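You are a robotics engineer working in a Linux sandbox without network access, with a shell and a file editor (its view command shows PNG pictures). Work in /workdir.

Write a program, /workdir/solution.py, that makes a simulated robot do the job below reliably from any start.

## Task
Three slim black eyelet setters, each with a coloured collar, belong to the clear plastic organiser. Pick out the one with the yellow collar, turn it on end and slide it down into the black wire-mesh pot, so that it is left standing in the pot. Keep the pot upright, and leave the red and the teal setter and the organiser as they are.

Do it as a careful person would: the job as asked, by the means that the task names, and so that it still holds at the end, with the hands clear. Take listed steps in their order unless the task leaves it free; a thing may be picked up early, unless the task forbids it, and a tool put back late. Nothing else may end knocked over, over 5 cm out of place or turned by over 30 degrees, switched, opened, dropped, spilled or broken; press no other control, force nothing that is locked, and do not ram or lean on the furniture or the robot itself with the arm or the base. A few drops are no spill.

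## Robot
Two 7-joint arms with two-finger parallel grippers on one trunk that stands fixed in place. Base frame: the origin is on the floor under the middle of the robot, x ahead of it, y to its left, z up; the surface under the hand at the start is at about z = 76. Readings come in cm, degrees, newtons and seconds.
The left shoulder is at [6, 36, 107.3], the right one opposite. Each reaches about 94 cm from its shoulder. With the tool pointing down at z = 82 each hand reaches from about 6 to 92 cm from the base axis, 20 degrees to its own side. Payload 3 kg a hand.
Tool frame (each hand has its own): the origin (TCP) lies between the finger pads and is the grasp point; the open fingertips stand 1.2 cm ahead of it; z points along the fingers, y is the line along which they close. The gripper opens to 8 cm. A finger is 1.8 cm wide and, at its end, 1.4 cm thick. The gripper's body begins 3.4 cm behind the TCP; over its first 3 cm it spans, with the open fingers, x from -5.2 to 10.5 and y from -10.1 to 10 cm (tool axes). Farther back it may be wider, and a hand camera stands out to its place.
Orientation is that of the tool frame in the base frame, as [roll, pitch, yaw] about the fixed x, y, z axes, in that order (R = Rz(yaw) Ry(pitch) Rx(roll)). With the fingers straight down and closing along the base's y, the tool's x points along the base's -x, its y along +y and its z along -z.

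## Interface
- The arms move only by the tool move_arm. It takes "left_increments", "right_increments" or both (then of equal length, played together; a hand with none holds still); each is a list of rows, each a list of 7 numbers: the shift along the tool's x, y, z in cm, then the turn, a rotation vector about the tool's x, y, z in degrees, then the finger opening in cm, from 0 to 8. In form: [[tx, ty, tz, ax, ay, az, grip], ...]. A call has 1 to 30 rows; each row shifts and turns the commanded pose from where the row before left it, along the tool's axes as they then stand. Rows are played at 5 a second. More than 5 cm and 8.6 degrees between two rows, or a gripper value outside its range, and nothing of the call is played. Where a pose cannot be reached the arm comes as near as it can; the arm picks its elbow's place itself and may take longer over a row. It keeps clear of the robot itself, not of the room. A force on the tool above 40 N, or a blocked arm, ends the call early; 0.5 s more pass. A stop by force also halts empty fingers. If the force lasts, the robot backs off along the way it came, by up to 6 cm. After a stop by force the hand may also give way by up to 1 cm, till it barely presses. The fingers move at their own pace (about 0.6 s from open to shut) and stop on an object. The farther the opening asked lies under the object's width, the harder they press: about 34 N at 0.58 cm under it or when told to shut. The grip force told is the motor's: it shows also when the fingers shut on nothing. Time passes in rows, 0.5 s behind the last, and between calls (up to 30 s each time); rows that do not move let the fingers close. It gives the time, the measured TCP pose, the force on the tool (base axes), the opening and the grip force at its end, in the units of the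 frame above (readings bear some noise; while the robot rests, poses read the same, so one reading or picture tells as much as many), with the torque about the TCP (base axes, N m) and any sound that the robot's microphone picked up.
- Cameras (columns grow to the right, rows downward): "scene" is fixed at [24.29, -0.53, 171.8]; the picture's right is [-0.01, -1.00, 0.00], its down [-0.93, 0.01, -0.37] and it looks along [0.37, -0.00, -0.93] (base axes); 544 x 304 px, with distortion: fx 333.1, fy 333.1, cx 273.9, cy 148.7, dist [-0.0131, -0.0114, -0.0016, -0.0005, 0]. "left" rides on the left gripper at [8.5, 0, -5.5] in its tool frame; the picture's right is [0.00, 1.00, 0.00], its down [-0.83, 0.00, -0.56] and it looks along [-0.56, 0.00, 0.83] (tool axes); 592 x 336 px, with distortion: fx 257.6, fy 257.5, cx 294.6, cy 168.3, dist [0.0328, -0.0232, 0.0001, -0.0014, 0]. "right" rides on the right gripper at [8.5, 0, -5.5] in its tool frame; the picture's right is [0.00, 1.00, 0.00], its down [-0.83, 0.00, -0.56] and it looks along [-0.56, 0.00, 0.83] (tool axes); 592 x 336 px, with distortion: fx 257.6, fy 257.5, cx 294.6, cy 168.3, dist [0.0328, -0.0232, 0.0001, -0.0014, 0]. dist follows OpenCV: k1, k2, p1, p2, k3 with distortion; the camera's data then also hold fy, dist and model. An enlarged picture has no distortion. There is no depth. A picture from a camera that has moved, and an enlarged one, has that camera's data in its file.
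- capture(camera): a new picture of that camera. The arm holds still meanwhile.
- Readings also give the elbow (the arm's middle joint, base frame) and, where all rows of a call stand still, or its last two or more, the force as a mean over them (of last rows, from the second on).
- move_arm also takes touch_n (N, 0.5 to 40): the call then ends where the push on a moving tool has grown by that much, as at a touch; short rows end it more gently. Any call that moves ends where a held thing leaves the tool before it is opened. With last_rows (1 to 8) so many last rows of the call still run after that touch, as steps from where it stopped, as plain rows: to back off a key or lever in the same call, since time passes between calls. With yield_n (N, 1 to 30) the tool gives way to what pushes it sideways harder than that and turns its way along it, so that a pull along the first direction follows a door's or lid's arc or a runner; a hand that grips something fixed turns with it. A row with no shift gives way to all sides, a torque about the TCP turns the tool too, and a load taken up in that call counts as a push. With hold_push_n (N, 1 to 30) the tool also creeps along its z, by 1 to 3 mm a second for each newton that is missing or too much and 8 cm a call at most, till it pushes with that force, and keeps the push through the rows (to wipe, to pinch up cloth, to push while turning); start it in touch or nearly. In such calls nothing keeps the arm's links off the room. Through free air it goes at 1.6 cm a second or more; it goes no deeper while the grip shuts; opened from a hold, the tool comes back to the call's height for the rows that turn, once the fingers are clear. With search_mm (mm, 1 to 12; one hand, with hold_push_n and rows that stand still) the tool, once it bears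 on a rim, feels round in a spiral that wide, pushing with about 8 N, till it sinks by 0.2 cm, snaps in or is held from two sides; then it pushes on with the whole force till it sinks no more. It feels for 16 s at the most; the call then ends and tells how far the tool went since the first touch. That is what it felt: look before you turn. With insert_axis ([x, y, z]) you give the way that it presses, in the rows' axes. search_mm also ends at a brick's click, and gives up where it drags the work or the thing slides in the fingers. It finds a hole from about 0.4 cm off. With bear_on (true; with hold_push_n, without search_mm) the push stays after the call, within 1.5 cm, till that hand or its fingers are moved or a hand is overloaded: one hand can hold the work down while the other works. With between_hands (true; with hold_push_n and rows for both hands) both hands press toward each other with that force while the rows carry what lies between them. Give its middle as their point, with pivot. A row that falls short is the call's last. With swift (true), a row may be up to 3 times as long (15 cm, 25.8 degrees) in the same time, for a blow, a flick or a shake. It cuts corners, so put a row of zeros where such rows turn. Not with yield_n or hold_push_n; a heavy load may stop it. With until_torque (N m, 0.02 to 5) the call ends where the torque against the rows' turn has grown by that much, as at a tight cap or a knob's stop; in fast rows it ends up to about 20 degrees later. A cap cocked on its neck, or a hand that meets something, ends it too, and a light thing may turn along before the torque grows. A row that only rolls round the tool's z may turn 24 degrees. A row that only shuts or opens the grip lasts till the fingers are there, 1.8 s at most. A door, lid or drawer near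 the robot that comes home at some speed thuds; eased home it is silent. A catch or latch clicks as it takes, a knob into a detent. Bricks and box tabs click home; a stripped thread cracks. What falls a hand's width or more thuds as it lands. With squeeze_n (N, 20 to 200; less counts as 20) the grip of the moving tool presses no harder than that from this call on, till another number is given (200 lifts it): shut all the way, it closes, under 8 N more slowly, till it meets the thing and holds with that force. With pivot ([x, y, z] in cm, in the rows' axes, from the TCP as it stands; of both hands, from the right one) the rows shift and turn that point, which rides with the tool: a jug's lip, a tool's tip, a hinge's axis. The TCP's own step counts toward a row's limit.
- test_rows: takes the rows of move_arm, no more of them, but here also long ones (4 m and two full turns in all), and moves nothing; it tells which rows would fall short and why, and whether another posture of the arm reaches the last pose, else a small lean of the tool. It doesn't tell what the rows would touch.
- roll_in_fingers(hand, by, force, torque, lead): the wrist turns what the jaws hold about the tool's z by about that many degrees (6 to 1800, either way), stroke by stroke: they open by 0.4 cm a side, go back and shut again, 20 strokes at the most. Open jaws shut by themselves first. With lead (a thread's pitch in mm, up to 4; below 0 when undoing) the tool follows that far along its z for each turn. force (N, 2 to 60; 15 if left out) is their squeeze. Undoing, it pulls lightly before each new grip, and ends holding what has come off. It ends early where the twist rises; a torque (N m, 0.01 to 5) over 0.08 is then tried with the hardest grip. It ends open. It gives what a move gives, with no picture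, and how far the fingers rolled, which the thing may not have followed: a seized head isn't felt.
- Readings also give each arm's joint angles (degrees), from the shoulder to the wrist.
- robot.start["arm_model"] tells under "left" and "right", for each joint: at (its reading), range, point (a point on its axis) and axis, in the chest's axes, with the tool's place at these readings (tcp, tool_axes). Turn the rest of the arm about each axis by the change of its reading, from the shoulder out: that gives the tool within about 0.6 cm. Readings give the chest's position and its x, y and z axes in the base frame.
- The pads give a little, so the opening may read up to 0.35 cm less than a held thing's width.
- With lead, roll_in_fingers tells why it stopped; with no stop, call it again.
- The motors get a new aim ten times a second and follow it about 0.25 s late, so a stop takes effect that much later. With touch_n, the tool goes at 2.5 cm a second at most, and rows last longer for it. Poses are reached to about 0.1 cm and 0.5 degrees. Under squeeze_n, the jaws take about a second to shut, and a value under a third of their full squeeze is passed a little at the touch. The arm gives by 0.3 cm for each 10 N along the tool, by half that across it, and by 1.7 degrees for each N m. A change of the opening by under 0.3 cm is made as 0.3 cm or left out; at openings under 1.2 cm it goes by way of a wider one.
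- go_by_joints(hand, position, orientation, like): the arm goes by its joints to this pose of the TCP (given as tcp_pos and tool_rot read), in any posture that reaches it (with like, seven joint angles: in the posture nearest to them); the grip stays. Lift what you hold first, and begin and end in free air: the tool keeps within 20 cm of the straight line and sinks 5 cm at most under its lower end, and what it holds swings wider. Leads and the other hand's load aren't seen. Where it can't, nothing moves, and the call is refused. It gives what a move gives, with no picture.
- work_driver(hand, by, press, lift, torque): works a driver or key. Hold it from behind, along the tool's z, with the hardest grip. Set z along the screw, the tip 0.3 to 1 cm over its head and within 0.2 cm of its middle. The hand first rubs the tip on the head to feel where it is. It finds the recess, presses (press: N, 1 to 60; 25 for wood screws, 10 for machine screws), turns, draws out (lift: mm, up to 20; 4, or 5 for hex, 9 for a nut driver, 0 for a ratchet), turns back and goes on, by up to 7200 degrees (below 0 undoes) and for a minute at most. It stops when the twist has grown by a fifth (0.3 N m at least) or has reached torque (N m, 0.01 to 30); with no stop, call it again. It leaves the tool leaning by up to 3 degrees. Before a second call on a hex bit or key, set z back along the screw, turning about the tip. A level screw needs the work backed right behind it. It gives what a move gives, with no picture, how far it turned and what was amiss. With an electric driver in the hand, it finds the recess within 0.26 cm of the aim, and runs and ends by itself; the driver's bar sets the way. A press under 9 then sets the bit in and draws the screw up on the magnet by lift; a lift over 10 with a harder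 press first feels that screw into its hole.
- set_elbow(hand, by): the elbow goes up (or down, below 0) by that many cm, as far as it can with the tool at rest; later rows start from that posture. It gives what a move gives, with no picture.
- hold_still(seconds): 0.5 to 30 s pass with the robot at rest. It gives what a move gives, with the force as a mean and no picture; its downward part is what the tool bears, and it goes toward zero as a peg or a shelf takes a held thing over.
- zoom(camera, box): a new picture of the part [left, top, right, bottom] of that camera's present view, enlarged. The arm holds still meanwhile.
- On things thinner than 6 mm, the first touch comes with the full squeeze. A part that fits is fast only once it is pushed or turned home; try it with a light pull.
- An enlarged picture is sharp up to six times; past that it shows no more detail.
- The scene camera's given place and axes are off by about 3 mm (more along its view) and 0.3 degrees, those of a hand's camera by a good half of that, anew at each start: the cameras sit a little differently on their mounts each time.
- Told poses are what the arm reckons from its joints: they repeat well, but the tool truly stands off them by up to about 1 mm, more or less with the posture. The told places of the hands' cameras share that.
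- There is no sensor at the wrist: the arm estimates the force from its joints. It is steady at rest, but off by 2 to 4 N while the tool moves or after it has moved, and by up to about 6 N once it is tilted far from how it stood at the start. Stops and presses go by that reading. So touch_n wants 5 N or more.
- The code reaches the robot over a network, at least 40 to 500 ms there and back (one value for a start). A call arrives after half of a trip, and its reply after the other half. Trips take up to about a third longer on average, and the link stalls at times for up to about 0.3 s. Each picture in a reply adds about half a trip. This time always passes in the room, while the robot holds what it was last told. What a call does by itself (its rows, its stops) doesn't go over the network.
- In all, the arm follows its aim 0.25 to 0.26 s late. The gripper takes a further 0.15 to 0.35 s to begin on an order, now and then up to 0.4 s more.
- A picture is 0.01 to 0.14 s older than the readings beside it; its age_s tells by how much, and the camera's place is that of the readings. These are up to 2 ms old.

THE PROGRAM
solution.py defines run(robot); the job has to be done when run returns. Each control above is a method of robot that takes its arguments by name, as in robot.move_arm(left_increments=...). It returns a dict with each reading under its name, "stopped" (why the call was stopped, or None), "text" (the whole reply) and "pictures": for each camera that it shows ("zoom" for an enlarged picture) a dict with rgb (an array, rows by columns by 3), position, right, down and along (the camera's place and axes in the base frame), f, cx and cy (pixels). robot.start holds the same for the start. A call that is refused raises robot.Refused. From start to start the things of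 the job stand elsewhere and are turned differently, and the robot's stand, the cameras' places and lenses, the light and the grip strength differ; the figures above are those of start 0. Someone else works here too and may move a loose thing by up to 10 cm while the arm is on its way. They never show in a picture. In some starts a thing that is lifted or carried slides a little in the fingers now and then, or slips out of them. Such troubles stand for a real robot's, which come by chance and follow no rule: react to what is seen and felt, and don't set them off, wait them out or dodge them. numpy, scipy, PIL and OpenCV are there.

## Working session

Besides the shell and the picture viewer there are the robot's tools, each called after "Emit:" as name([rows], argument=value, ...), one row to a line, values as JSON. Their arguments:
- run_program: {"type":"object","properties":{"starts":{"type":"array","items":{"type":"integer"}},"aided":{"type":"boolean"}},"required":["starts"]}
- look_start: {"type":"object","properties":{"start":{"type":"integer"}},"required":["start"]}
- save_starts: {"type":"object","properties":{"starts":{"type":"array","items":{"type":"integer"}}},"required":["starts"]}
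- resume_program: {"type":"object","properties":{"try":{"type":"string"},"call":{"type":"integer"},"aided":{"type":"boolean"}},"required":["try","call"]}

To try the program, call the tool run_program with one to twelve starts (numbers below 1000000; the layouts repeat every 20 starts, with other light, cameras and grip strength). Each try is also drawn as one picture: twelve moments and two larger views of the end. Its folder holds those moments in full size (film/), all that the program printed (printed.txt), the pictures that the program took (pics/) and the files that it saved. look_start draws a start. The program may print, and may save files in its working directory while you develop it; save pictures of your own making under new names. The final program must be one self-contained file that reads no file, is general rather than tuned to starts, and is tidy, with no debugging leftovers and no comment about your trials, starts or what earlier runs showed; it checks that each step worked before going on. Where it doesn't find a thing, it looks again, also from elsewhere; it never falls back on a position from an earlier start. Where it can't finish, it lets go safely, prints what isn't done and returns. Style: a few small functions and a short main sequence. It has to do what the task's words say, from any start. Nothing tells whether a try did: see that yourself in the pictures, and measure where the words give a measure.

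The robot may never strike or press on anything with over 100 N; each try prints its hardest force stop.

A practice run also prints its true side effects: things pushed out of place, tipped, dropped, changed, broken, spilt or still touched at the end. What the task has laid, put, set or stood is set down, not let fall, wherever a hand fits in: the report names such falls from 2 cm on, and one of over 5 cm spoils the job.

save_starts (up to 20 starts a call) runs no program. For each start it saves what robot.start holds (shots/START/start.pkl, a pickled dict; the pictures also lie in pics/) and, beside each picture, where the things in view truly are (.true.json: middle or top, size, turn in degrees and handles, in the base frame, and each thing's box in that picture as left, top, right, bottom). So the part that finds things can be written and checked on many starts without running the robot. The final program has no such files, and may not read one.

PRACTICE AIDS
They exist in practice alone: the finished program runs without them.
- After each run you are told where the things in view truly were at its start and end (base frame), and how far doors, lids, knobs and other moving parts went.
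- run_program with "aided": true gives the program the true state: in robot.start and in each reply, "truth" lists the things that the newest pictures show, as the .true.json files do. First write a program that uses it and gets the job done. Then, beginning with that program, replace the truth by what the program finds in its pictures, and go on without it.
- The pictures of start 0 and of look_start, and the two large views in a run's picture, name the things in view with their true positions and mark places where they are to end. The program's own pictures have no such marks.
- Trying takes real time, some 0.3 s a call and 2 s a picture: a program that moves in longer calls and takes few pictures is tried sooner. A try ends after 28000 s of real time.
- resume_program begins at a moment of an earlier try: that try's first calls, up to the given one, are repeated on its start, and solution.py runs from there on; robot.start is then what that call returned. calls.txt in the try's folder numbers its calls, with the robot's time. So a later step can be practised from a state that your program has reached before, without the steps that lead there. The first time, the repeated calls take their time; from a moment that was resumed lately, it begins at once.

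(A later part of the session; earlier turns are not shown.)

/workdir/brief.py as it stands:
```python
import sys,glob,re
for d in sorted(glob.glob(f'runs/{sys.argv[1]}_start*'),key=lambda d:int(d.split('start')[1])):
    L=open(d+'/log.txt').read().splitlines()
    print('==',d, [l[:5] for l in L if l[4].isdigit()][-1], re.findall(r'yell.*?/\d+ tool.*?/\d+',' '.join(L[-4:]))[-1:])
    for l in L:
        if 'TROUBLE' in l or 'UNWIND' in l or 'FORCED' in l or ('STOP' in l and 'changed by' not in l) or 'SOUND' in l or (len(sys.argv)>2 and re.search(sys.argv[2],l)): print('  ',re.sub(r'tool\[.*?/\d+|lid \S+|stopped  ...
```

Emit:
run_program(starts=[0,1,2,3,4,5,9,10], aided=true)

```text
start 0: the program ran to its end; ended at 94 s after 68 calls; force stops 0; side effects: none; picture: runs/007_start0/film.png
truly, at the start (base frame, cm): yellow eyelet setter middle [81.5, 6.2, 84.0], turned -90.0 degrees; tool pot middle [51.1, -4.7, 80.9], turned -84.0 degrees; setting mat middle [68.0, -23.5, 76.1], turned -89.0 degrees; eyelet pot lid middle [64.9, -1.1, 78.8], turned -90.0 degrees; torn envelope middle [64.7, 21.0, 78.2], turned -90.0 degrees; green button middle [64.9, 23.2, 77.4], turned -70.0 degrees; gem jar lid middle [62.9, 15.3, 78.2], turned -90.0 degrees; maroon button middle [66.0, 23.1, 77.4], turned -70.0 degrees; purple gem jar middle [64.2, 15.3, 78.2], turned -90.0 degrees; eyelet pot middle [64.7, -1.1, 77.5], turned -90.0 degrees; brad box middle [65.0, 21.2, 76.7], turned -90.0 degrees; topaz gem jar middle [66.2, 15.3, 78.2], turned -90.0 degrees; amber gem jar middle [68.2, 15.3, 78.2], turned -90.0 degrees; eyelet dish middle [70.0, -43.0, 77.2], turned -90.0 degrees; red eyelet setter middle [82.4, 20.8, 84.2], turned -90.0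 degrees; pewter flower snap box middle [70.5, -1.2, 77.3], turned -90.0 degrees
truly, at the end (base frame, cm): yellow eyelet setter middle [52.8, -4.7, 81.0], turned 179.0 degrees; tool pot middle [51.1, -4.7, 80.9], turned -84.0 degrees; yellow setter grip middle [53.9, -4.8, 85.3], slid to -0.0 (shut 0.0, open 4.0); eyelet pot lid middle [64.9, -1.1, 78.8], turned -90.0 degrees; eyelet pot middle [64.6, -1.1, 77.5], turned -90.0 degrees; gold star snap box middle [65.6, 4.5, 77.3], turned -91.0 degrees; pewter flower snap box middle [70.4, -1.2, 77.3], turned -90.0 degrees; bronze flower snap box middle [73.3, 4.5, 77.3], turned -90.0 degrees; moonstone envelope middle [74.9, -1.0, 77.7], turned -90.0 degrees; ribbon slide middle [65.6, 9.8, 76.3], turned -90.0 degrees; setting mat middle [68.0, -23.5, 76.1], turned -89.0 degrees; bead organiser middle [70.0, 10.0, 78.7], turned -90.0 degrees; black star snap box middle [76.2, 4.5, 79.0], turned -90.0 degrees; gem jar lid middle [62.9, 15.3, 78.2], turned -90.0 degrees; purple gem jar middle [64.2, 15.3, 78.2], turned -90.0 degrees; topaz gem jar middle [66.2, 15.3, 78.2], turned -90.0 degrees
truly, parts that move: press lever turns from -48 (shut) to 1 (open) degrees: -48 at the start, -48 to -48 on the way, -48 at the end; yellow setter grip slides from 0 (shut) to 40 (open) mm: -0 at the start, -0 to 0.5 on the way, -0 at the end; teal setter grip slides from 0 (shut) to 40 (open) mm: -0 at the start, -0 to -0 on the way, -0 at the end; organiser lid turns from 0 (shut) to 144 (open) degrees: 144.1 at the start, 144.1 to 144.3 on the way, 144.3 at the end; red setter grip slides from 0 (shut) to 40 (open) mm: -0 at the start, -0 to -0 on the way, -0 at the end
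Done: the yellow setter stands in the pot.

start 1: the program ran to its end; ended at 270 s after 191 calls; force stops 0; side effects: none; picture: runs/007_start1/film.png
truly, at the start (base frame, cm): yellow eyelet setter middle [86.5, 1.2, 84.0], turned -90.0 degrees; tool pot middle [54.0, -27.4, 80.9], turned -34.0 degrees; setting mat middle [73.0, -28.5, 76.1], turned -88.0 degrees; eyelet pot lid middle [69.9, -6.1, 78.8], turned -90.0 degrees; eyelet dish middle [75.0, -48.0, 77.2], turned -90.0 degrees; gem jar lid middle [67.9, 10.3, 78.2], turned -90.0 degrees; torn envelope middle [69.7, 16.0, 78.2], turned -90.0 degrees; eyelet pot middle [69.7, -6.1, 77.5], turned -90.0 degrees; purple gem jar middle [69.2, 10.3, 78.2], turned -90.0 degrees; topaz gem jar middle [71.2, 10.3, 78.2], turned -90.0 degrees; maroon button middle [71.0, 18.2, 77.4], turned -70.0 degrees; brad box middle [69.9, 16.2, 76.7], turned -90.0 degrees; pewter flower snap box middle [75.5, -6.2, 77.3], turned -90.0 degrees; letter charm middle [68.3, 6.6, 76.3], turned -90.0 degrees; amber gem jar middle [73.2, 10.3, 78.2], turned -90.0 degrees; ribbon slide middle [70.7, 4.8, 76.3], turned -90.0 degrees
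truly, at the end (base frame, cm): yellow eyelet setter middle [86.5, 1.2, 84.0], turned -90.0 degrees; tool pot middle [54.0, -27.4, 80.9], turned -34.0 degrees; yellow setter grip middle [90.2, 1.3, 86.5], slid to -0.0 (shut 0.0, open 4.0); black star snap box middle [81.3, -0.5, 79.0], turned -90.0 degrees; eyelet pot lid middle [69.9, -6.1, 78.8], turned -90.0 degrees; organiser lid middle [90.1, 4.9, 85.4], turned to 144.1 degrees (shut 0.0, open 144.0); bronze flower snap box middle [78.3, -0.5, 77.3], turned -90.0 degrees; pewter flower snap box middle [75.5, -6.2, 77.3], turned -90.0 degrees; moonstone envelope middle [79.9, -6.0, 77.7], turned -90.0 degrees; gold star snap box middle [70.7, -0.5, 77.3], turned -91.0 degrees; bead organiser middle [75.1, 5.0, 78.7], turned -90.0 degrees; eyelet pot middle [69.7, -6.1, 77.5], turned -90.0 degrees; teal setter grip middle [85.5, 11.5, 83.3], slid to -0.0 (shut 0.0, open 4.0); beaded wire middle [77.4, 4.9, 76.5], turned -90.0 degrees; honey cabochon middle [79.4, 5.3, 76.3], turned -90.0 degrees; ribbon slide middle [70.7, 4.8, 76.3], turned -90.0 degrees
truly, parts that move: teal setter grip slides from 0 (shut) to 40 (open) mm: -0 at the start, -0 to -0 on the way, -0 at the end; organiser lid turns from 0 (shut) to 144 (open) degrees: 144.1 at the start, 144.1 to 144.1 on the way, 144.1 at the end; yellow setter grip slides from 0 (shut) to 40 (open) mm: -0 at the start, -0 to -0 on the way, -0 at the end; red setter grip slides from 0 (shut) to 40 (open) mm: -0 at the start, -0 to -0 on the way, -0 at the end
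Looking afresh: the left hand was held up (out of reach)
Looking afresh: the left hand was held up (out of reach)
Looking afresh: the left hand was held up (out of reach)
Looking afresh: the left hand was held up (out of reach)
Looking afresh: the left hand was held up (out of reach)
Looking afresh: the left hand was held up (out of reach)
Looking afresh: the left hand was held up (out of reach)
Looking afresh: the left hand was held up (out of reach)
Not done

start 2: the program ran to its end; ended at 77 s after 68 calls; force stops 0; side effects: none; picture: runs/007_start2/film.png
truly, at the start (base frame, cm): yellow eyelet setter middle [81.5, 6.2, 84.0], turned -90.0 degrees; tool pot middle [42.5, -3.0, 80.9], turned 17.0 degrees; torn envelope middle [64.7, 21.0, 78.2], turned -90.0 degrees; maroon button middle [66.0, 23.1, 77.4], turned -70.0 degrees; red eyelet setter middle [82.4, 20.8, 84.2], turned -90.0 degrees; brad box middle [65.0, 21.2, 76.7], turned -90.0 degrees; red setter grip middle [86.0, 20.9, 86.8], slid to -0.0 (shut 0.0, open 4.0); gem jar lid middle [62.9, 15.3, 78.2], turned -90.0 degrees; purple gem jar middle [64.2, 15.3, 78.2], turned -90.0 degrees; topaz gem jar middle [66.2, 15.3, 78.2], turned -90.0 degrees; teal setter grip middle [80.5, 16.5, 83.3], slid to -0.0 (shut 0.0, open 4.0); seed bead bag middle [73.4, 21.2, 78.8], turned -90.0 degrees; teal eyelet setter middle [84.3, 17.3, 85.8], turned 99.0 degrees; amber gem jar middle [68.2, 15.3, 78.2], turned -90.0 degrees; mauve gem jar middle [70.2, 15.3, 78.2], turned -90.0 degrees; leaf charm packet middle [72.5, 21.1, 76.8], turned -90.0 degrees
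truly, at the end (base frame, cm): yellow eyelet setter middle [44.3, -3.1, 81.0], turned -180.0 degrees; tool pot middle [42.5, -3.0, 80.9], turned 17.0 degrees; yellow setter grip middle [45.3, -3.3, 85.4], slid to -0.0 (shut 0.0, open 4.0); eyelet pot lid middle [64.9, -1.1, 78.8], turned -90.0 degrees; eyelet pot middle [64.7, -1.1, 77.5], turned -90.0 degrees; gold star snap box middle [65.7, 4.5, 77.3], turned -91.0 degrees; pewter flower snap box middle [70.4, -1.2, 77.3], turned -90.0 degrees; letter charm middle [63.3, 11.6, 76.3], turned -90.0 degrees; ribbon slide middle [65.7, 9.8, 76.3], turned -90.0 degrees; gem jar lid middle [62.9, 15.3, 78.2], turned -90.0 degrees; purple gem jar middle [64.2, 15.3, 78.2], turned -90.0 degrees; bead organiser middle [70.1, 10.0, 78.7], turned -90.0 degrees; bronze flower snap box middle [73.3, 4.5, 77.3], turned -90.0 degrees; topaz gem jar middle [66.2, 15.3, 78.2], turned -90.0 degrees; setting mat middle [68.0, -23.5, 76.1], turned -89.0 degrees; moonstone envelope middle [74.9, -1.0, 77.7], turned -90.0 degrees
truly, parts that move: red setter grip slides from 0 (shut) to 40 (open) mm: -0 at the start, -0 to -0 on the way, -0 at the end; teal setter grip slides from 0 (shut) to 40 (open) mm: -0 at the start, -0 to -0 on the way, -0 at the end; press lever turns from -48 (shut) to 1 (open) degrees: -48 at the start, -48 to -48 on the way, -48 at the end; organiser lid turns from 0 (shut) to 144 (open) degrees: 144.1 at the start, 144.1 to 144.2 on the way, 144.2 at the end; yellow setter grip slides from 0 (shut) to 40 (open) mm: -0 at the start, -0 to 0.5 on the way, -0 at the end
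Done: the yellow setter stands in the pot.

start 3: the program ran to its end; ended at 365 s after 313 calls; force stops 0; side effects: setter large grip is still touched; picture: runs/007_start3/film.png
truly, at the start (base frame, cm): yellow eyelet setter middle [81.5, 6.2, 84.0], turned -90.0 degrees; tool pot middle [46.5, -18.4, 80.9], turned 77.0 degrees; gem jar lid middle [62.9, 15.3, 78.2], turned -90.0 degrees; purple gem jar middle [64.2, 15.3, 78.2], turned -90.0 degrees; torn envelope middle [64.7, 21.0, 78.2], turned -90.0 degrees; topaz gem jar middle [66.2, 15.3, 78.2], turned -90.0 degrees; green button middle [64.9, 23.2, 77.4], turned -70.0 degrees; amber gem jar middle [68.2, 15.3, 78.2], turned -90.0 degrees; maroon button middle [66.0, 23.2, 77.4], turned -70.0 degrees; brad box middle [64.9, 21.2, 76.7], turned -90.0 degrees; letter charm middle [63.3, 11.6, 76.3], turned -90.0 degrees; mauve gem jar middle [70.2, 15.3, 78.2], turned -90.0 degrees; ribbon slide middle [65.7, 9.8, 76.3], turned -90.0 degrees; bead organiser middle [70.1, 10.0, 78.7], turned -90.0 degrees; rose gem jar middle [72.2, 15.3, 78.2], turned -90.0 degrees; teal setter grip middle [80.5, 16.5, 83.3], slid to -0.0 (shut 0.0, open 4.0)
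truly, at the end (base frame, cm): yellow eyelet setter middle [35.0, -1.9, 96.4], turned -155.0 degrees; tool pot middle [46.5, -18.4, 80.9], turned 77.0 degrees; yellow setter grip middle [36.3, -5.8, 98.2], slid to -0.0 (shut 0.0, open 4.0); eyelet pot lid middle [64.9, -1.1, 78.8], turned -90.0 degrees; eyelet pot middle [64.6, -1.1, 77.5], turned -90.0 degrees; gold star snap box middle [65.6, 4.5, 77.3], turned -91.0 degrees; letter charm middle [63.3, 11.6, 76.3], turned -91.0 degrees; pewter flower snap box middle [70.4, -1.2, 77.3], turned -90.0 degrees; ribbon slide middle [65.6, 9.8, 76.3], turned -90.0 degrees; gem jar lid middle [62.9, 15.3, 78.2], turned -90.0 degrees; green button middle [64.9, 23.2, 77.4], turned -70.0 degrees; torn envelope middle [64.7, 21.0, 78.2], turned -90.0 degrees; purple gem jar middle [64.2, 15.3, 78.2], turned -90.0 degrees; maroon button middle [65.9, 23.2, 77.4], turned -70.0 degrees; setting mat middle [68.0, -23.5, 76.1], turned -88.0 degrees; topaz gem jar middle [66.2, 15.3, 78.2], turned -90.0 degrees
truly, parts that move: teal setter grip slides from 0 (shut) to 40 (open) mm: -0 at the start, -0 to -0 on the way, -0 at the end; press lever turns from -48 (shut) to 1 (open) degrees: -48 at the start, -48 to -48 on the way, -48 at the end; organiser lid turns from 0 (shut) to 144 (open) degrees: 144.1 at the start, 144.1 to 144.6 on the way, 144.6 at the end; yellow setter grip slides from 0 (shut) to 40 (open) mm: -0 at the start, -0 to 0.4 on the way, -0 at the end; red setter grip slides from 0 (shut) to 40 (open) mm: -0 at the start, -0 to -0 on the way, -0 at the end
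Looking afresh: the setter slipped out of the fingers
Looking afresh: the setter slipped out of the fingers
Looking afresh: the setter slipped out of the fingers
Looking afresh: the setter slipped out of the fingers
Looking afresh: the fingers could not get at the setter
Looking afresh: the fingers could not get at the setter
Looking afresh: the right hand was held up (out of reach)
Looking afresh: the right hand was held up (out of reach)
Not done

start 4: the program ran to its end; ended at 105 s after 68 calls; force stops 0; side effects: none; picture: runs/007_start4/film.png
truly, at the start (base frame, cm): yellow eyelet setter middle [76.5, 1.2, 84.0], turned -90.0 degrees; tool pot middle [42.3, -23.0, 80.9], turned 80.0 degrees; gem jar lid middle [57.9, 10.3, 78.2], turned -90.0 degrees; purple gem jar middle [59.2, 10.3, 78.2], turned -90.0 degrees; topaz gem jar middle [61.2, 10.3, 78.2], turned -90.0 degrees; torn envelope middle [59.7, 16.0, 78.2], turned -90.0 degrees; amber gem jar middle [63.2, 10.3, 78.2], turned -90.0 degrees; mauve gem jar middle [65.2, 10.3, 78.2], turned -90.0 degrees; letter charm middle [58.3, 6.6, 76.3], turned -90.0 degrees; bead organiser middle [65.1, 5.0, 78.7], turned -90.0 degrees; green button middle [59.9, 18.2, 77.4], turned -70.0 degrees; teal setter grip middle [75.5, 11.5, 83.3], slid to -0.0 (shut 0.0, open 4.0); maroon button middle [61.0, 18.2, 77.4], turned -70.0 degrees; brad box middle [59.9, 16.2, 76.7], turned -90.0 degrees; ribbon slide middle [60.7, 4.8, 76.3], turned -90.0 degrees; rose gem jar middle [67.2, 10.3, 78.2], turned -90.0 degrees
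truly, at the end (base frame, cm): yellow eyelet setter middle [44.0, -22.9, 81.0], turned 180.0 degrees; tool pot middle [42.3, -23.0, 80.9], turned 80.0 degrees; yellow setter grip middle [45.1, -22.8, 85.3], slid to -0.0 (shut 0.0, open 4.0); eyelet pot lid middle [59.9, -6.1, 78.8], turned -90.0 degrees; eyelet pot middle [59.7, -6.1, 77.5], turned -90.0 degrees; setting mat middle [63.0, -28.5, 76.1], turned -88.0 degrees; pewter flower snap box middle [65.5, -6.2, 77.3], turned -90.0 degrees; gold star snap box middle [60.7, -0.5, 77.3], turned -91.0 degrees; press lever middle [70.1, 54.0, 90.2], turned to -48.0 degrees (shut -48.0, open 1.0); moonstone envelope middle [69.9, -6.0, 77.7], turned -90.0 degrees; bronze flower snap box middle [68.3, -0.5, 77.3], turned -90.0 degrees; ribbon slide middle [60.7, 4.8, 76.3], turned -90.0 degrees; letter charm middle [58.3, 6.6, 76.3], turned -90.0 degrees; black star snap box middle [71.3, -0.5, 79.0], turned -90.0 degrees; bead organiser middle [65.1, 5.0, 78.7], turned -90.0 degrees; gem jar lid middle [57.9, 10.3, 78.2], turned -90.0 degrees
truly, parts that move: teal setter grip slides from 0 (shut) to 40 (open) mm: -0 at the start, -0 to -0 on the way, -0 at the end; press lever turns from -48 (shut) to 1 (open) degrees: -48 at the start, -48 to -48 on the way, -48 at the end; red setter grip slides from 0 (shut) to 40 (open) mm: -0 at the start, -0 to -0 on the way, -0 at the end; yellow setter grip slides from 0 (shut) to 40 (open) mm: -0 at the start, -0 to 0.6 on the way, -0 at the end; organiser lid turns from 0 (shut) to 144 (open) degrees: 144.1 at the start, 144.1 to 144.1 on the way, 144.1 at the end
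Done: the yellow setter stands in the pot.

start 5: the program ran to its end; ended at 110 s after 68 calls; force stops 0; side effects: none; picture: runs/007_start5/film.png
truly, at the start (base frame, cm): yellow eyelet setter middle [81.5, 11.2, 84.0], turned -90.0 degrees; tool pot middle [52.8, -1.1, 80.9], turned 13.0 degrees; setting mat middle [68.0, -18.5, 76.1], turned -89.0 degrees; gem jar lid middle [62.9, 20.3, 78.2], turned -90.0 degrees; purple gem jar middle [64.2, 20.3, 78.2], turned -90.0 degrees; torn envelope middle [64.7, 26.0, 78.2], turned -90.0 degrees; topaz gem jar middle [66.2, 20.3, 78.2], turned -90.0 degrees; amber gem jar middle [68.2, 20.3, 78.2], turned -90.0 degrees; green button middle [64.9, 28.2, 77.4], turned -70.0 degrees; maroon button middle [66.0, 28.1, 77.4], turned -70.0 degrees; brad box middle [65.0, 26.2, 76.7], turned -90.0 degrees; mauve gem jar middle [70.2, 20.3, 78.2], turned -90.0 degrees; teal setter grip middle [80.5, 21.5, 83.3], slid to -0.0 (shut 0.0, open 4.0); rose gem jar middle [72.2, 20.3, 78.2], turned -90.0 degrees; red eyelet setter middle [82.4, 25.8, 84.2], turned -90.0 degrees; bead organiser middle [70.1, 15.0, 78.7], turned -90.0 degrees
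truly, at the end (base frame, cm): yellow eyelet setter middle [54.5, -1.6, 81.0], turned 178.0 degrees; tool pot middle [52.8, -1.1, 80.9], turned 13.0 degrees; yellow setter grip middle [55.5, -2.0, 85.3], slid to -0.0 (shut 0.0, open 4.0); eyelet pot lid middle [64.9, 3.9, 78.8], turned -90.0 degrees; eyelet pot middle [64.6, 3.9, 77.5], turned -90.0 degrees; pewter flower snap box middle [70.4, 3.8, 77.3], turned -90.0 degrees; gold star snap box middle [65.6, 9.5, 77.3], turned -91.0 degrees; setting mat middle [68.0, -18.5, 76.1], turned -89.0 degrees; moonstone envelope middle [74.8, 4.0, 77.7], turned -90.0 degrees; bronze flower snap box middle [73.3, 9.5, 77.3], turned -90.0 degrees; ribbon slide middle [65.6, 14.9, 76.3], turned -90.0 degrees; black star snap box middle [76.2, 9.5, 79.0], turned -90.0 degrees; bead organiser middle [70.0, 15.1, 78.7], turned -90.0 degrees; letter charm middle [63.2, 16.6, 76.3], turned -90.0 degrees; gem jar lid middle [62.8, 20.3, 78.2], turned -90.0 degrees; purple gem jar middle [64.2, 20.3, 78.2], turned -90.0 degrees
truly, parts that move: teal setter grip slides from 0 (shut) to 40 (open) mm: -0 at the start, -0 to -0 on the way, -0 at the end; yellow setter grip slides from 0 (shut) to 40 (open) mm: -0 at the start, -0 to 0.3 on the way, -0 at the end; organiser lid turns from 0 (shut) to 144 (open) degrees: 144.1 at the start, 144.1 to 144.7 on the way, 144.7 at the end; red setter grip slides from 0 (shut) to 40 (open) mm: -0 at the start, -0 to -0 on the way, -0 at the end
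Done: the yellow setter stands in the pot.

start 9: the program ran to its end; ended at 252 s after 217 calls; force stops 0; side effects: none; picture: runs/007_start9/film.png
truly, at the start (base frame, cm): yellow eyelet setter middle [81.5, 6.2, 84.0], turned -90.0 degrees; tool pot middle [43.4, -13.8, 80.9], turned 162.0 degrees; gem jar lid middle [62.9, 15.3, 78.2], turned -90.0 degrees; purple gem jar middle [64.2, 15.3, 78.2], turned -90.0 degrees; torn envelope middle [64.7, 21.0, 78.2], turned -90.0 degrees; topaz gem jar middle [66.2, 15.3, 78.2], turned -90.0 degrees; amber gem jar middle [68.2, 15.3, 78.2], turned -90.0 degrees; grey button middle [64.1, 23.4, 77.3], turned -70.0 degrees; green button middle [64.9, 23.2, 77.4], turned -70.0 degrees; maroon button middle [66.0, 23.2, 77.4], turned -70.0 degrees; mauve gem jar middle [70.2, 15.3, 78.2], turned -90.0 degrees; brad box middle [64.9, 21.2, 76.7], turned -90.0 degrees; black button middle [67.1, 23.2, 77.3], turned -70.0 degrees; teal setter grip middle [80.5, 16.5, 83.3], slid to -0.0 (shut 0.0, open 4.0); rose gem jar middle [72.2, 15.3, 78.2], turned -90.0 degrees; letter charm middle [63.3, 11.6, 76.3], turned -90.0 degrees
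truly, at the end (base frame, cm): yellow eyelet setter middle [47.5, -12.5, 80.9], turned -146.0 degrees; tool pot middle [46.2, -12.5, 80.9], turned 162.0 degrees; yellow setter grip middle [48.9, -12.0, 85.2], slid to -0.0 (shut 0.0, open 4.0); eyelet pot lid middle [64.5, -1.0, 78.8], turned -91.0 degrees; eyelet pot middle [64.3, -1.0, 77.5], turned -91.0 degrees; gold star snap box middle [65.3, 4.6, 77.3], turned -91.0 degrees; pewter flower snap box middle [70.0, -1.1, 77.3], turned -90.0 degrees; setting mat middle [68.0, -23.5, 76.1], turned -88.0 degrees; ribbon slide middle [65.3, 10.0, 76.3], turned -90.0 degrees; letter charm middle [63.0, 11.8, 76.3], turned -91.0 degrees; bronze flower snap box middle [73.0, 4.6, 77.3], turned -90.0 degrees; moonstone envelope middle [74.5, -0.9, 77.7], turned -91.0 degrees; gem jar lid middle [62.6, 15.5, 78.2], turned -91.0 degrees; bead organiser middle [69.7, 10.2, 78.7], turned -91.0 degrees; purple gem jar middle [64.0, 15.4, 78.2], turned -91.0 degrees; black star snap box middle [75.9, 4.6, 79.0], turned -90.0 degrees
truly, parts that move: teal setter grip slides from 0 (shut) to 40 (open) mm: -0 at the start, -0 to -0 on the way, -0 at the end; press lever turns from -48 (shut) to 1 (open) degrees: -48 at the start, -48 to -48 on the way, -48 at the end; organiser lid turns from 0 (shut) to 144 (open) degrees: 144.1 at the start, 144.1 to 146.7 on the way, 146.7 at the end; yellow setter grip slides from 0 (shut) to 40 (open) mm: -0 at the start, -0 to 0.2 on the way, -0 at the end; red setter grip slides from 0 (shut) to 40 (open) mm: -0 at the start, -0 to -0 on the way, -0 at the end
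Looking afresh: the setter slipped out of the fingers
Looking afresh: the setter slipped out of the fingers
Looking afresh: the setter slipped out of the fingers
Looking afresh: the setter slipped out of the fingers
Done: the yellow setter stands in the pot.

start 10: the program ran to its end; ended at 87 s after 68 calls; force stops 0; side effects: none; picture: runs/007_start10/film.png
truly, at the start (base frame, cm): yellow eyelet setter middle [86.5, 6.2, 84.0], turned -90.0 degrees; tool pot middle [57.7, -12.5, 80.9], turned 96.0 degrees; purple gem jar middle [69.2, 15.3, 78.2], turned -90.0 degrees; torn envelope middle [69.7, 21.0, 78.2], turned -90.0 degrees; topaz gem jar middle [71.2, 15.3, 78.2], turned -90.0 degrees; brad box middle [70.0, 21.2, 76.7], turned -90.0 degrees; amber gem jar middle [73.2, 15.3, 78.2], turned -90.0 degrees; maroon button middle [71.0, 23.1, 77.4], turned -70.0 degrees; ribbon slide middle [70.7, 9.8, 76.3], turned -90.0 degrees; gold star snap box middle [70.7, 4.5, 77.3], turned -91.0 degrees; eyelet pot lid middle [69.9, -1.1, 78.8], turned -90.0 degrees; mauve gem jar middle [75.2, 15.3, 78.2], turned -90.0 degrees; bead organiser middle [75.1, 10.0, 78.7], turned -90.0 degrees; eyelet pot middle [69.7, -1.1, 77.5], turned -90.0 degrees; rose gem jar middle [77.2, 15.3, 78.2], turned -90.0 degrees; seed bead bag middle [78.4, 21.2, 78.8], turned -90.0 degrees
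truly, at the end (base frame, cm): yellow eyelet setter middle [59.2, -12.7, 81.0], turned -180.0 degrees; tool pot middle [57.7, -12.5, 80.9], turned 96.0 degrees; yellow setter grip middle [60.4, -12.9, 85.3], slid to -0.0 (shut 0.0, open 4.0); eyelet pot lid middle [69.9, -1.1, 78.8], turned -90.0 degrees; eyelet pot middle [69.7, -1.1, 77.5], turned -90.0 degrees; pewter flower snap box middle [75.5, -1.2, 77.3], turned -90.0 degrees; gold star snap box middle [70.7, 4.5, 77.3], turned -91.0 degrees; setting mat middle [73.0, -23.5, 76.1], turned -89.0 degrees; moonstone envelope middle [79.9, -1.1, 77.7], turned -90.0 degrees; bronze flower snap box middle [78.3, 4.5, 77.3], turned -90.0 degrees; ribbon slide middle [70.7, 9.8, 76.3], turned -90.0 degrees; black star snap box middle [81.3, 4.5, 79.0], turned -90.0 degrees; bead organiser middle [75.1, 10.0, 78.7], turned -90.0 degrees; gem jar lid middle [67.9, 15.3, 78.2], turned -90.0 degrees; purple gem jar middle [69.2, 15.3, 78.2], turned -90.0 degrees; topaz gem jar middle [71.2, 15.3, 78.2], turned -90.0 degrees
truly, parts that move: teal setter grip slides from 0 (shut) to 40 (open) mm: -0 at the start, -0 to -0 on the way, -0 at the end; organiser lid turns from 0 (shut) to 144 (open) degrees: 144.1 at the start, 144.1 to 144.2 on the way, 144.2 at the end; yellow setter grip slides from 0 (shut) to 40 (open) mm: -0 at the start, -0 to 0.6 on the way, -0 at the end; red setter grip slides from 0 (shut) to 40 (open) mm: -0 at the start, -0 to -0 on the way, -0 at the end
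Done: the yellow setter stands in the pot.
```

```bash
cd /workdir && python brief.py 007 | grep -v -E 'out of reach|UNWIND|slipped out'; grep -B3 -A4 -m1 UNWIND runs/007_start1/log.txt | sed 's/yell.*//' | cut -c1-120;  echo; grep -E 'grasp|inspect|close|held \[|fingers' runs/007_start3/log.txt | sed 's/tool\[.*\/0//' | cut -c1-135 | tail -n +8 | head -48
```

```text
== runs/007_start0  93.6 ['yell[52.8, -4.7, 81.0] 179.0/14 tool[51.1, -4.7, 80.9] -84.0/0']
== runs/007_start1 269.6 ['yell[86.5, 1.2, 84.0] -90.0/57 tool[54.0, -27.4, 80.9] -34.0/0']
== runs/007_start2  76.3 ['yell[44.3, -3.1, 81.0] -180.0/13 tool[42.5, -3.0, 80.9] 17.0/0']
== runs/007_start3 365.0 ['yell[35.0, -2.0, 96.4] -155.0/67 tool[46.5, -18.4, 80.9] 77.0/0']
   36.5 l move [81.5, 6.2, 90.9] err 4.10 0.1 w 0.0 yell[81.4, 6.1, 84.0] -81.0/57   STOP row 4 (left hand): the held thing left the tool; the 
   109.1 r move [46.8, -9.0, 101.0] err 9.31 2.9 w 0.0 yell[43.2, -8.7, 76.8] 147.0/90  STOP row 4 (right hand): the held thing left the tool; 
   163.7 r move [44.3, -6.3, 84.2] err 10.84 0.1 w 0.0 yell[43.4, -8.8, 76.7] 146.0/90  STOP row 4 (right hand): the held thing left the tool; 
   219.9 r move [45.4, -3.7, 98.2] err 6.40 95.9 w 0.0 yell[42.6, -5.8, 76.7] 102.0/90  STOP row 7 (right hand): the held thing left the tool; 
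   TROUBLE the fingers could not get at the setter
   TROUBLE the fingers could not get at the setter
== runs/007_start4 104.2 ['yell[44.0, -22.9, 81.0] 180.0/14 tool[42.3, -23.0, 80.9] 80.0/0']
== runs/007_start5 108.8 ['yell[54.5, -1.6, 81.0] 178.0/14 tool[52.8, -1.1, 80.9] 13.0/0']
== runs/007_start9 251.6 ['yell[47.5, -12.5, 80.9] -146.0/19 tool[46.2, -12.5, 80.9] 162.0/0']
   37.9 l move [81.8, 6.5, 92.9] err 2.08 0.1 w 0.0 yell[81.4, 6.3, 84.0] -82.0/57   STOP row 5 (left hand): the held thing left the tool; the 
   83.1 l move [81.7, 6.7, 91.7] err 3.33 0.0 w 0.0 yell[81.6, 6.7, 84.1] -101.0/58   STOP row 5 (left hand): the held thing left the tool; the
   152.7 r move [45.9, 7.2, 100.3] err 1.08 28.2 w 0.0 yell[46.5, 8.4, 80.8] 147.0/12  STOP row 3 (right hand): the held thing left the tool; t
   238.1 r move [45.2, -13.5, 90.4] err 0.80 0.3 w 0.0 yell[47.5, -12.5, 80.9] -146.0/19  STOP row 21 (right hand): the held thing left the too
== runs/007_start10  87.0 ['yell[59.2, -12.7, 81.0] -180.0/15 tool[57.7, -12.5, 80.9] 96.0/0']
      setter?  mid [86.4, 1.2, 84.0] ax [0.84, 0.03, 0.54] score 0.58 ERR ax -0.14 lat 0.05
 24.9 l move [76.0, 8.1, 97.0] err 0.08 0.0 w 8.01 
 24.9 l look [76.0, 8.1, 97.0] w 8.01 
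      UNWIND 
 27.7 l move [76.0, 8.0, 100.0] err 0.03 0.0 w 8.01 
 28.8 l move [76.0, 8.0, 100.0] err 0.01 0.0 w 8.01 
 30.6 l move [75.9, -2.7, 97.6] err 3.19 0.0 w 8.01 
      TROUBLE the left hand was held up (out of reach)

      inspect [0.79, 0.61, 0.82] mid [81.5, 6.0, 84.0] ax [0.85, 0.03, 0.53] score 0.76 ERR ax 0.06 lat 0.11
 82.9 l fingers [81.5, 6.1, 84.6] w 0.89 yell[81.4, 6.1, 84.0] -81.0/57  lid 144.6
      held [5.08, 0.51, 1.43, -0.26] mid [45.8, 7.0, 95.1] ax [-0.0, -0.69, 0.72] score 1.59 ERR ax 0.03 lat 0.35
102.0 r fingers [45.7, 2.5, 99.8] w 1.32 yell[46.1, 7.1, 95.2] -174.0/44 
103.7 l fingers [46.1, 7.0, 95.8] w 3.98 yell[46.1, 7.0, 95.2] -174.0/44 
      TROUBLE the setter slipped out of the fingers
      close  mid [42.9, -8.6, 76.6] ax [-0.54, -0.84, 0.0] score 0.72 ERR ax 0.02 lat 0.13
      grasp [5, 0, 0, 1] 0
      grasp [5.0, 0.0, 0.13, 1.0] 0
      grasp [5.0, 0.0, -0.13, 1.0] 0
      grasp [5.0, -0.25, 0.0, 1.0] 0
      grasp [5.0, 0.25, 0.0, 1.0] 0
      grasp [7, 0, 0, -1] 0
      grasp [10.8, -0.65, 0.0, 1.0] 0
      grasp [1.8, 0.65, 0.0, -1.0] 1
      inspect [0.61, 0.76, 0.87] mid [42.8, -8.7, 76.8] ax [-0.53, -0.85, -0.04] score 0.77 ERR ax 0.19 lat 0.18
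162.4 r fingers [44.2, -6.4, 77.6] w 1.27 yell[42.9, -8.5, 76.7] -31.0/90 
      TROUBLE the setter slipped out of the fingers
      close  mid [43.4, -8.8, 76.7] ax [-0.56, -0.83, -0.01] score 0.73 ERR ax -0.02 lat 0.06
      grasp [5, 0, 0, 1] 0
      grasp [5.0, 0.0, 0.13, 1.0] 0
      grasp [5.0, 0.0, -0.13, 1.0] 0
      grasp [5.0, -0.25, 0.0, 1.0] 0
      grasp [5.0, 0.25, 0.0, 1.0] 0
      grasp [7, 0, 0, -1] 0
      grasp [10.8, -0.65, 0.0, 1.0] 0
      grasp [1.8, 0.65, 0.0, -1.0] 1
      inspect [0.62, 0.74, 0.86] mid [43.3, -8.9, 76.7] ax [-0.56, -0.83, -0.04] score 0.77 ERR ax 0.14 lat 0.04
213.7 r fingers [44.9, -6.4, 77.6] w 1.27 yell[43.3, -8.8, 76.7] 147.0/90 
      TROUBLE the setter slipped out of the fingers
      close  mid [42.7, -5.8, 76.6] ax [-0.98, -0.21, -0.06] score 0.66 ERR ax -0.07 lat 0.11
      grasp [5, 0, 0, 1] 0
      grasp [5.0, 0.0, 0.13, 1.0] 0
      grasp [5.0, 0.0, -0.13, 1.0] 0
      grasp [5.0, -0.25, 0.0, 1.0] 0
      grasp [5.0, 0.25, 0.0, 1.0] 0
      grasp [7, 0, 0, -1] 0
      grasp [10.8, -0.65, 0.0, 1.0] 0
      grasp [1.8, 0.65, 0.0, -1.0] 0
      TROUBLE the fingers could not get at the setter
      close  mid [42.7, -5.8, 76.5] ax [-0.98, -0.2, -0.05] score 0.65 ERR ax -0.07 lat 0.18
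      grasp [5, 0, 0, 1] 0
      grasp [5.0, 0.0, 0.13, 1.0] 0
      grasp [5.0, 0.0, -0.13, 1.0] 0
      grasp [5.0, -0.25, 0.0, 1.0] 0
      grasp [5.0, 0.25, 0.0, 1.0] 0
      grasp [7, 0, 0, -1] 0
      grasp [10.8, -0.65, 0.0, 1.0] 0
```

```bash
cd /workdir && python - <<'EOF'
import re
last=None
L=open('runs/007_start9/log.txt').read().splitlines()
for i,l in enumerate(L):
    m=re.search(r'tool\[(.*?)\]',l)
    if m and m.group(1)!=last:
        last=m.group(1); print('\n'.join(x[:170] for x in L[max(0,i-3):i+1])); print()
print([ (l[:5],re.search(r'lid (\S+)',l).group(1)) for i,l in enumerate(L) if ' lid ' in l and ('fingers' in l or 'STOP' in l)])
EOF
grep -h verify runs/007*/log.txt | cut -c1-170; grep -v look runs/007_start3/log.txt | tail -22 | sed 's/tool\[.*\/0//' | cut -c1-120
```

```text
  0.0 l look [60.6, 17.7, 107.3] w 8.0 yell[81.5, 6.2, 84.0] -90.0/57 tool[43.4, -13.8, 80.9] 162.0/0

232.7 r look [44.9, -13.6, 100.3] w 1.3 yell[44.1, -13.7, 93.8] -150.0/6 tool[43.4, -13.8, 80.9] 162.0/0
      held [11.28, 0.02, 0.01, -0.03] mid [44.2, -13.6, 93.7] ax [0.12, 0.0, 0.99] score 1.18 ERR ax -0.08 lat 0.14
      over  pot [43.6, -13.6] score 0.80 ERR 0.25
238.1 r move [45.2, -13.5, 90.4] err 0.80 0.3 w 0.0 yell[47.5, -12.5, 80.9] -146.0/19 tool[46.2, -12.5, 80.9] 162.0/0 STOP stopped in row 21 (right hand): the held thing 

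[(' 36.2', '144.3'), (' 37.9', '145.0'), (' 81.5', '145.0'), (' 83.1', '145.4'), ('128.4', '146.4')]
      verify [[0.9, -0.26, 0.01]] [[1.0, 1.0]] pot [51.3, -4.8] score 0.78 ERR 0.16
      verify [[0.44, -0.18, 1.62]] [[1.0, 1.0]] pot [58.0, -12.7] score 0.75 ERR 0.33
      verify [[0.95, 0.1, 0.19], [0.59, 0.17, 2.56]] [[1.0, 1.0], [1.0, 1.0]] pot [42.4, -3.1] score 0.70 ERR 0.09
      verify [] [] pot [46.5, -18.3] score 0.86 ERR 0.14
      verify [] [] pot [46.5, -18.3] score 0.85 ERR 0.14
      verify [] [] pot [46.5, -18.3] score 0.82 ERR 0.14
      verify [] [] pot [46.5, -18.2] score 0.84 ERR 0.18
      verify [] [] pot [46.5, -18.2] score 0.85 ERR 0.17
      verify [] [] pot [46.5, -18.2] score 0.87 ERR 0.17
      verify [[0.75, 0.02, 0.43]] [[0.74, 1.0]] pot [42.3, -23.1] score 0.68 ERR 0.13
      verify [[0.9, -0.1, 0.29]] [[1.0, 1.0]] pot [52.8, -1.1] score 0.68 ERR 0.05
      verify [] [] pot [43.6, -13.5] score 0.76 ERR 0.33
      verify [] [] pot [43.6, -13.5] score 0.77 ERR 0.33
      verify [] [] pot [43.5, -13.5] score 0.77 ERR 0.30
      verify [[0.21, -0.54, 0.9], [0.02, -0.5, 2.27]] [[1.0, 1.0], [1.0, 1.0]] pot [46.4, -12.3] score 0.75 ERR 0.32
      grasp [5.0, 0.0, 0.13, 1.0] 0
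      grasp [5.0, 0.0, -0.13, 1.0] 0
      grasp [5.0, -0.25, 0.0, 1.0] 0
      grasp [5.0, 0.25, 0.0, 1.0] 0
      grasp [7, 0, 0, -1] 0
      grasp [10.8, -0.65, 0.0, 1.0] 1
345.3 r move [31.7, -8.1, 97.0] err 0.05 0.1 w 2.98 yell[42.6, -5.8, 76.7] 102.0/90 
347.0 r move [31.7, -8.1, 83.4] err 0.05 0.3 w 2.98 yell[42.6, -5.8, 76.7] 102.0/90 
      inspect [0.6, 0.57, 0.59] mid [42.7, -5.9, 76.6] ax [-0.98, -0.2, -0.02] score 0.59 ERR ax -0.05 lat 0.12
348.8 r move [33.0, -7.8, 81.8] err 0.12 0.3 w 2.98 yell[42.6, -5.8, 76.7] 102.0/90 
353.1 r move [36.5, -7.1, 77.5] err 0.34 0.1 w 2.98 yell[42.6, -5.8, 76.7] 102.0/90  STOP stopped in row 17 (right hand)
354.6 r fingers [36.5, -7.1, 77.5] w 1.27 yell[42.6, -5.8, 76.7] 102.0/90 
357.1 r move [36.6, -7.2, 95.0] err 0.09 0.1 w 1.27 yell[42.7, -5.8, 94.2] 102.0/90 
358.4 r move [36.6, -7.1, 100.0] err 0.02 0.1 w 1.27 yell[42.7, -5.9, 99.2] 102.0/90 
      UNWIND 
362.1 r move [36.6, -7.2, 99.8] err 0.15 70.2 w 1.27 yell[35.5, -1.7, 96.8] -159.0/68 
363.0 r move [36.6, -7.0, 99.7] err 20.52 161.5 w 1.27 yell[35.3, -1.6, 96.7] -158.0/68 
      TROUBLE the right hand was held up (out of reach)
      UNWIND 
364.1 r move [36.6, -7.0, 99.5] err 0.19 67.3 w 1.27 yell[35.2, -1.7, 96.4] -156.0/67 
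365.0 r move [36.5, -7.3, 99.5] err 12.54 65.9 w 1.27 yell[35.0, -2.0, 96.4] -155.0/67 
      TROUBLE the right hand was held up (out of reach)
```

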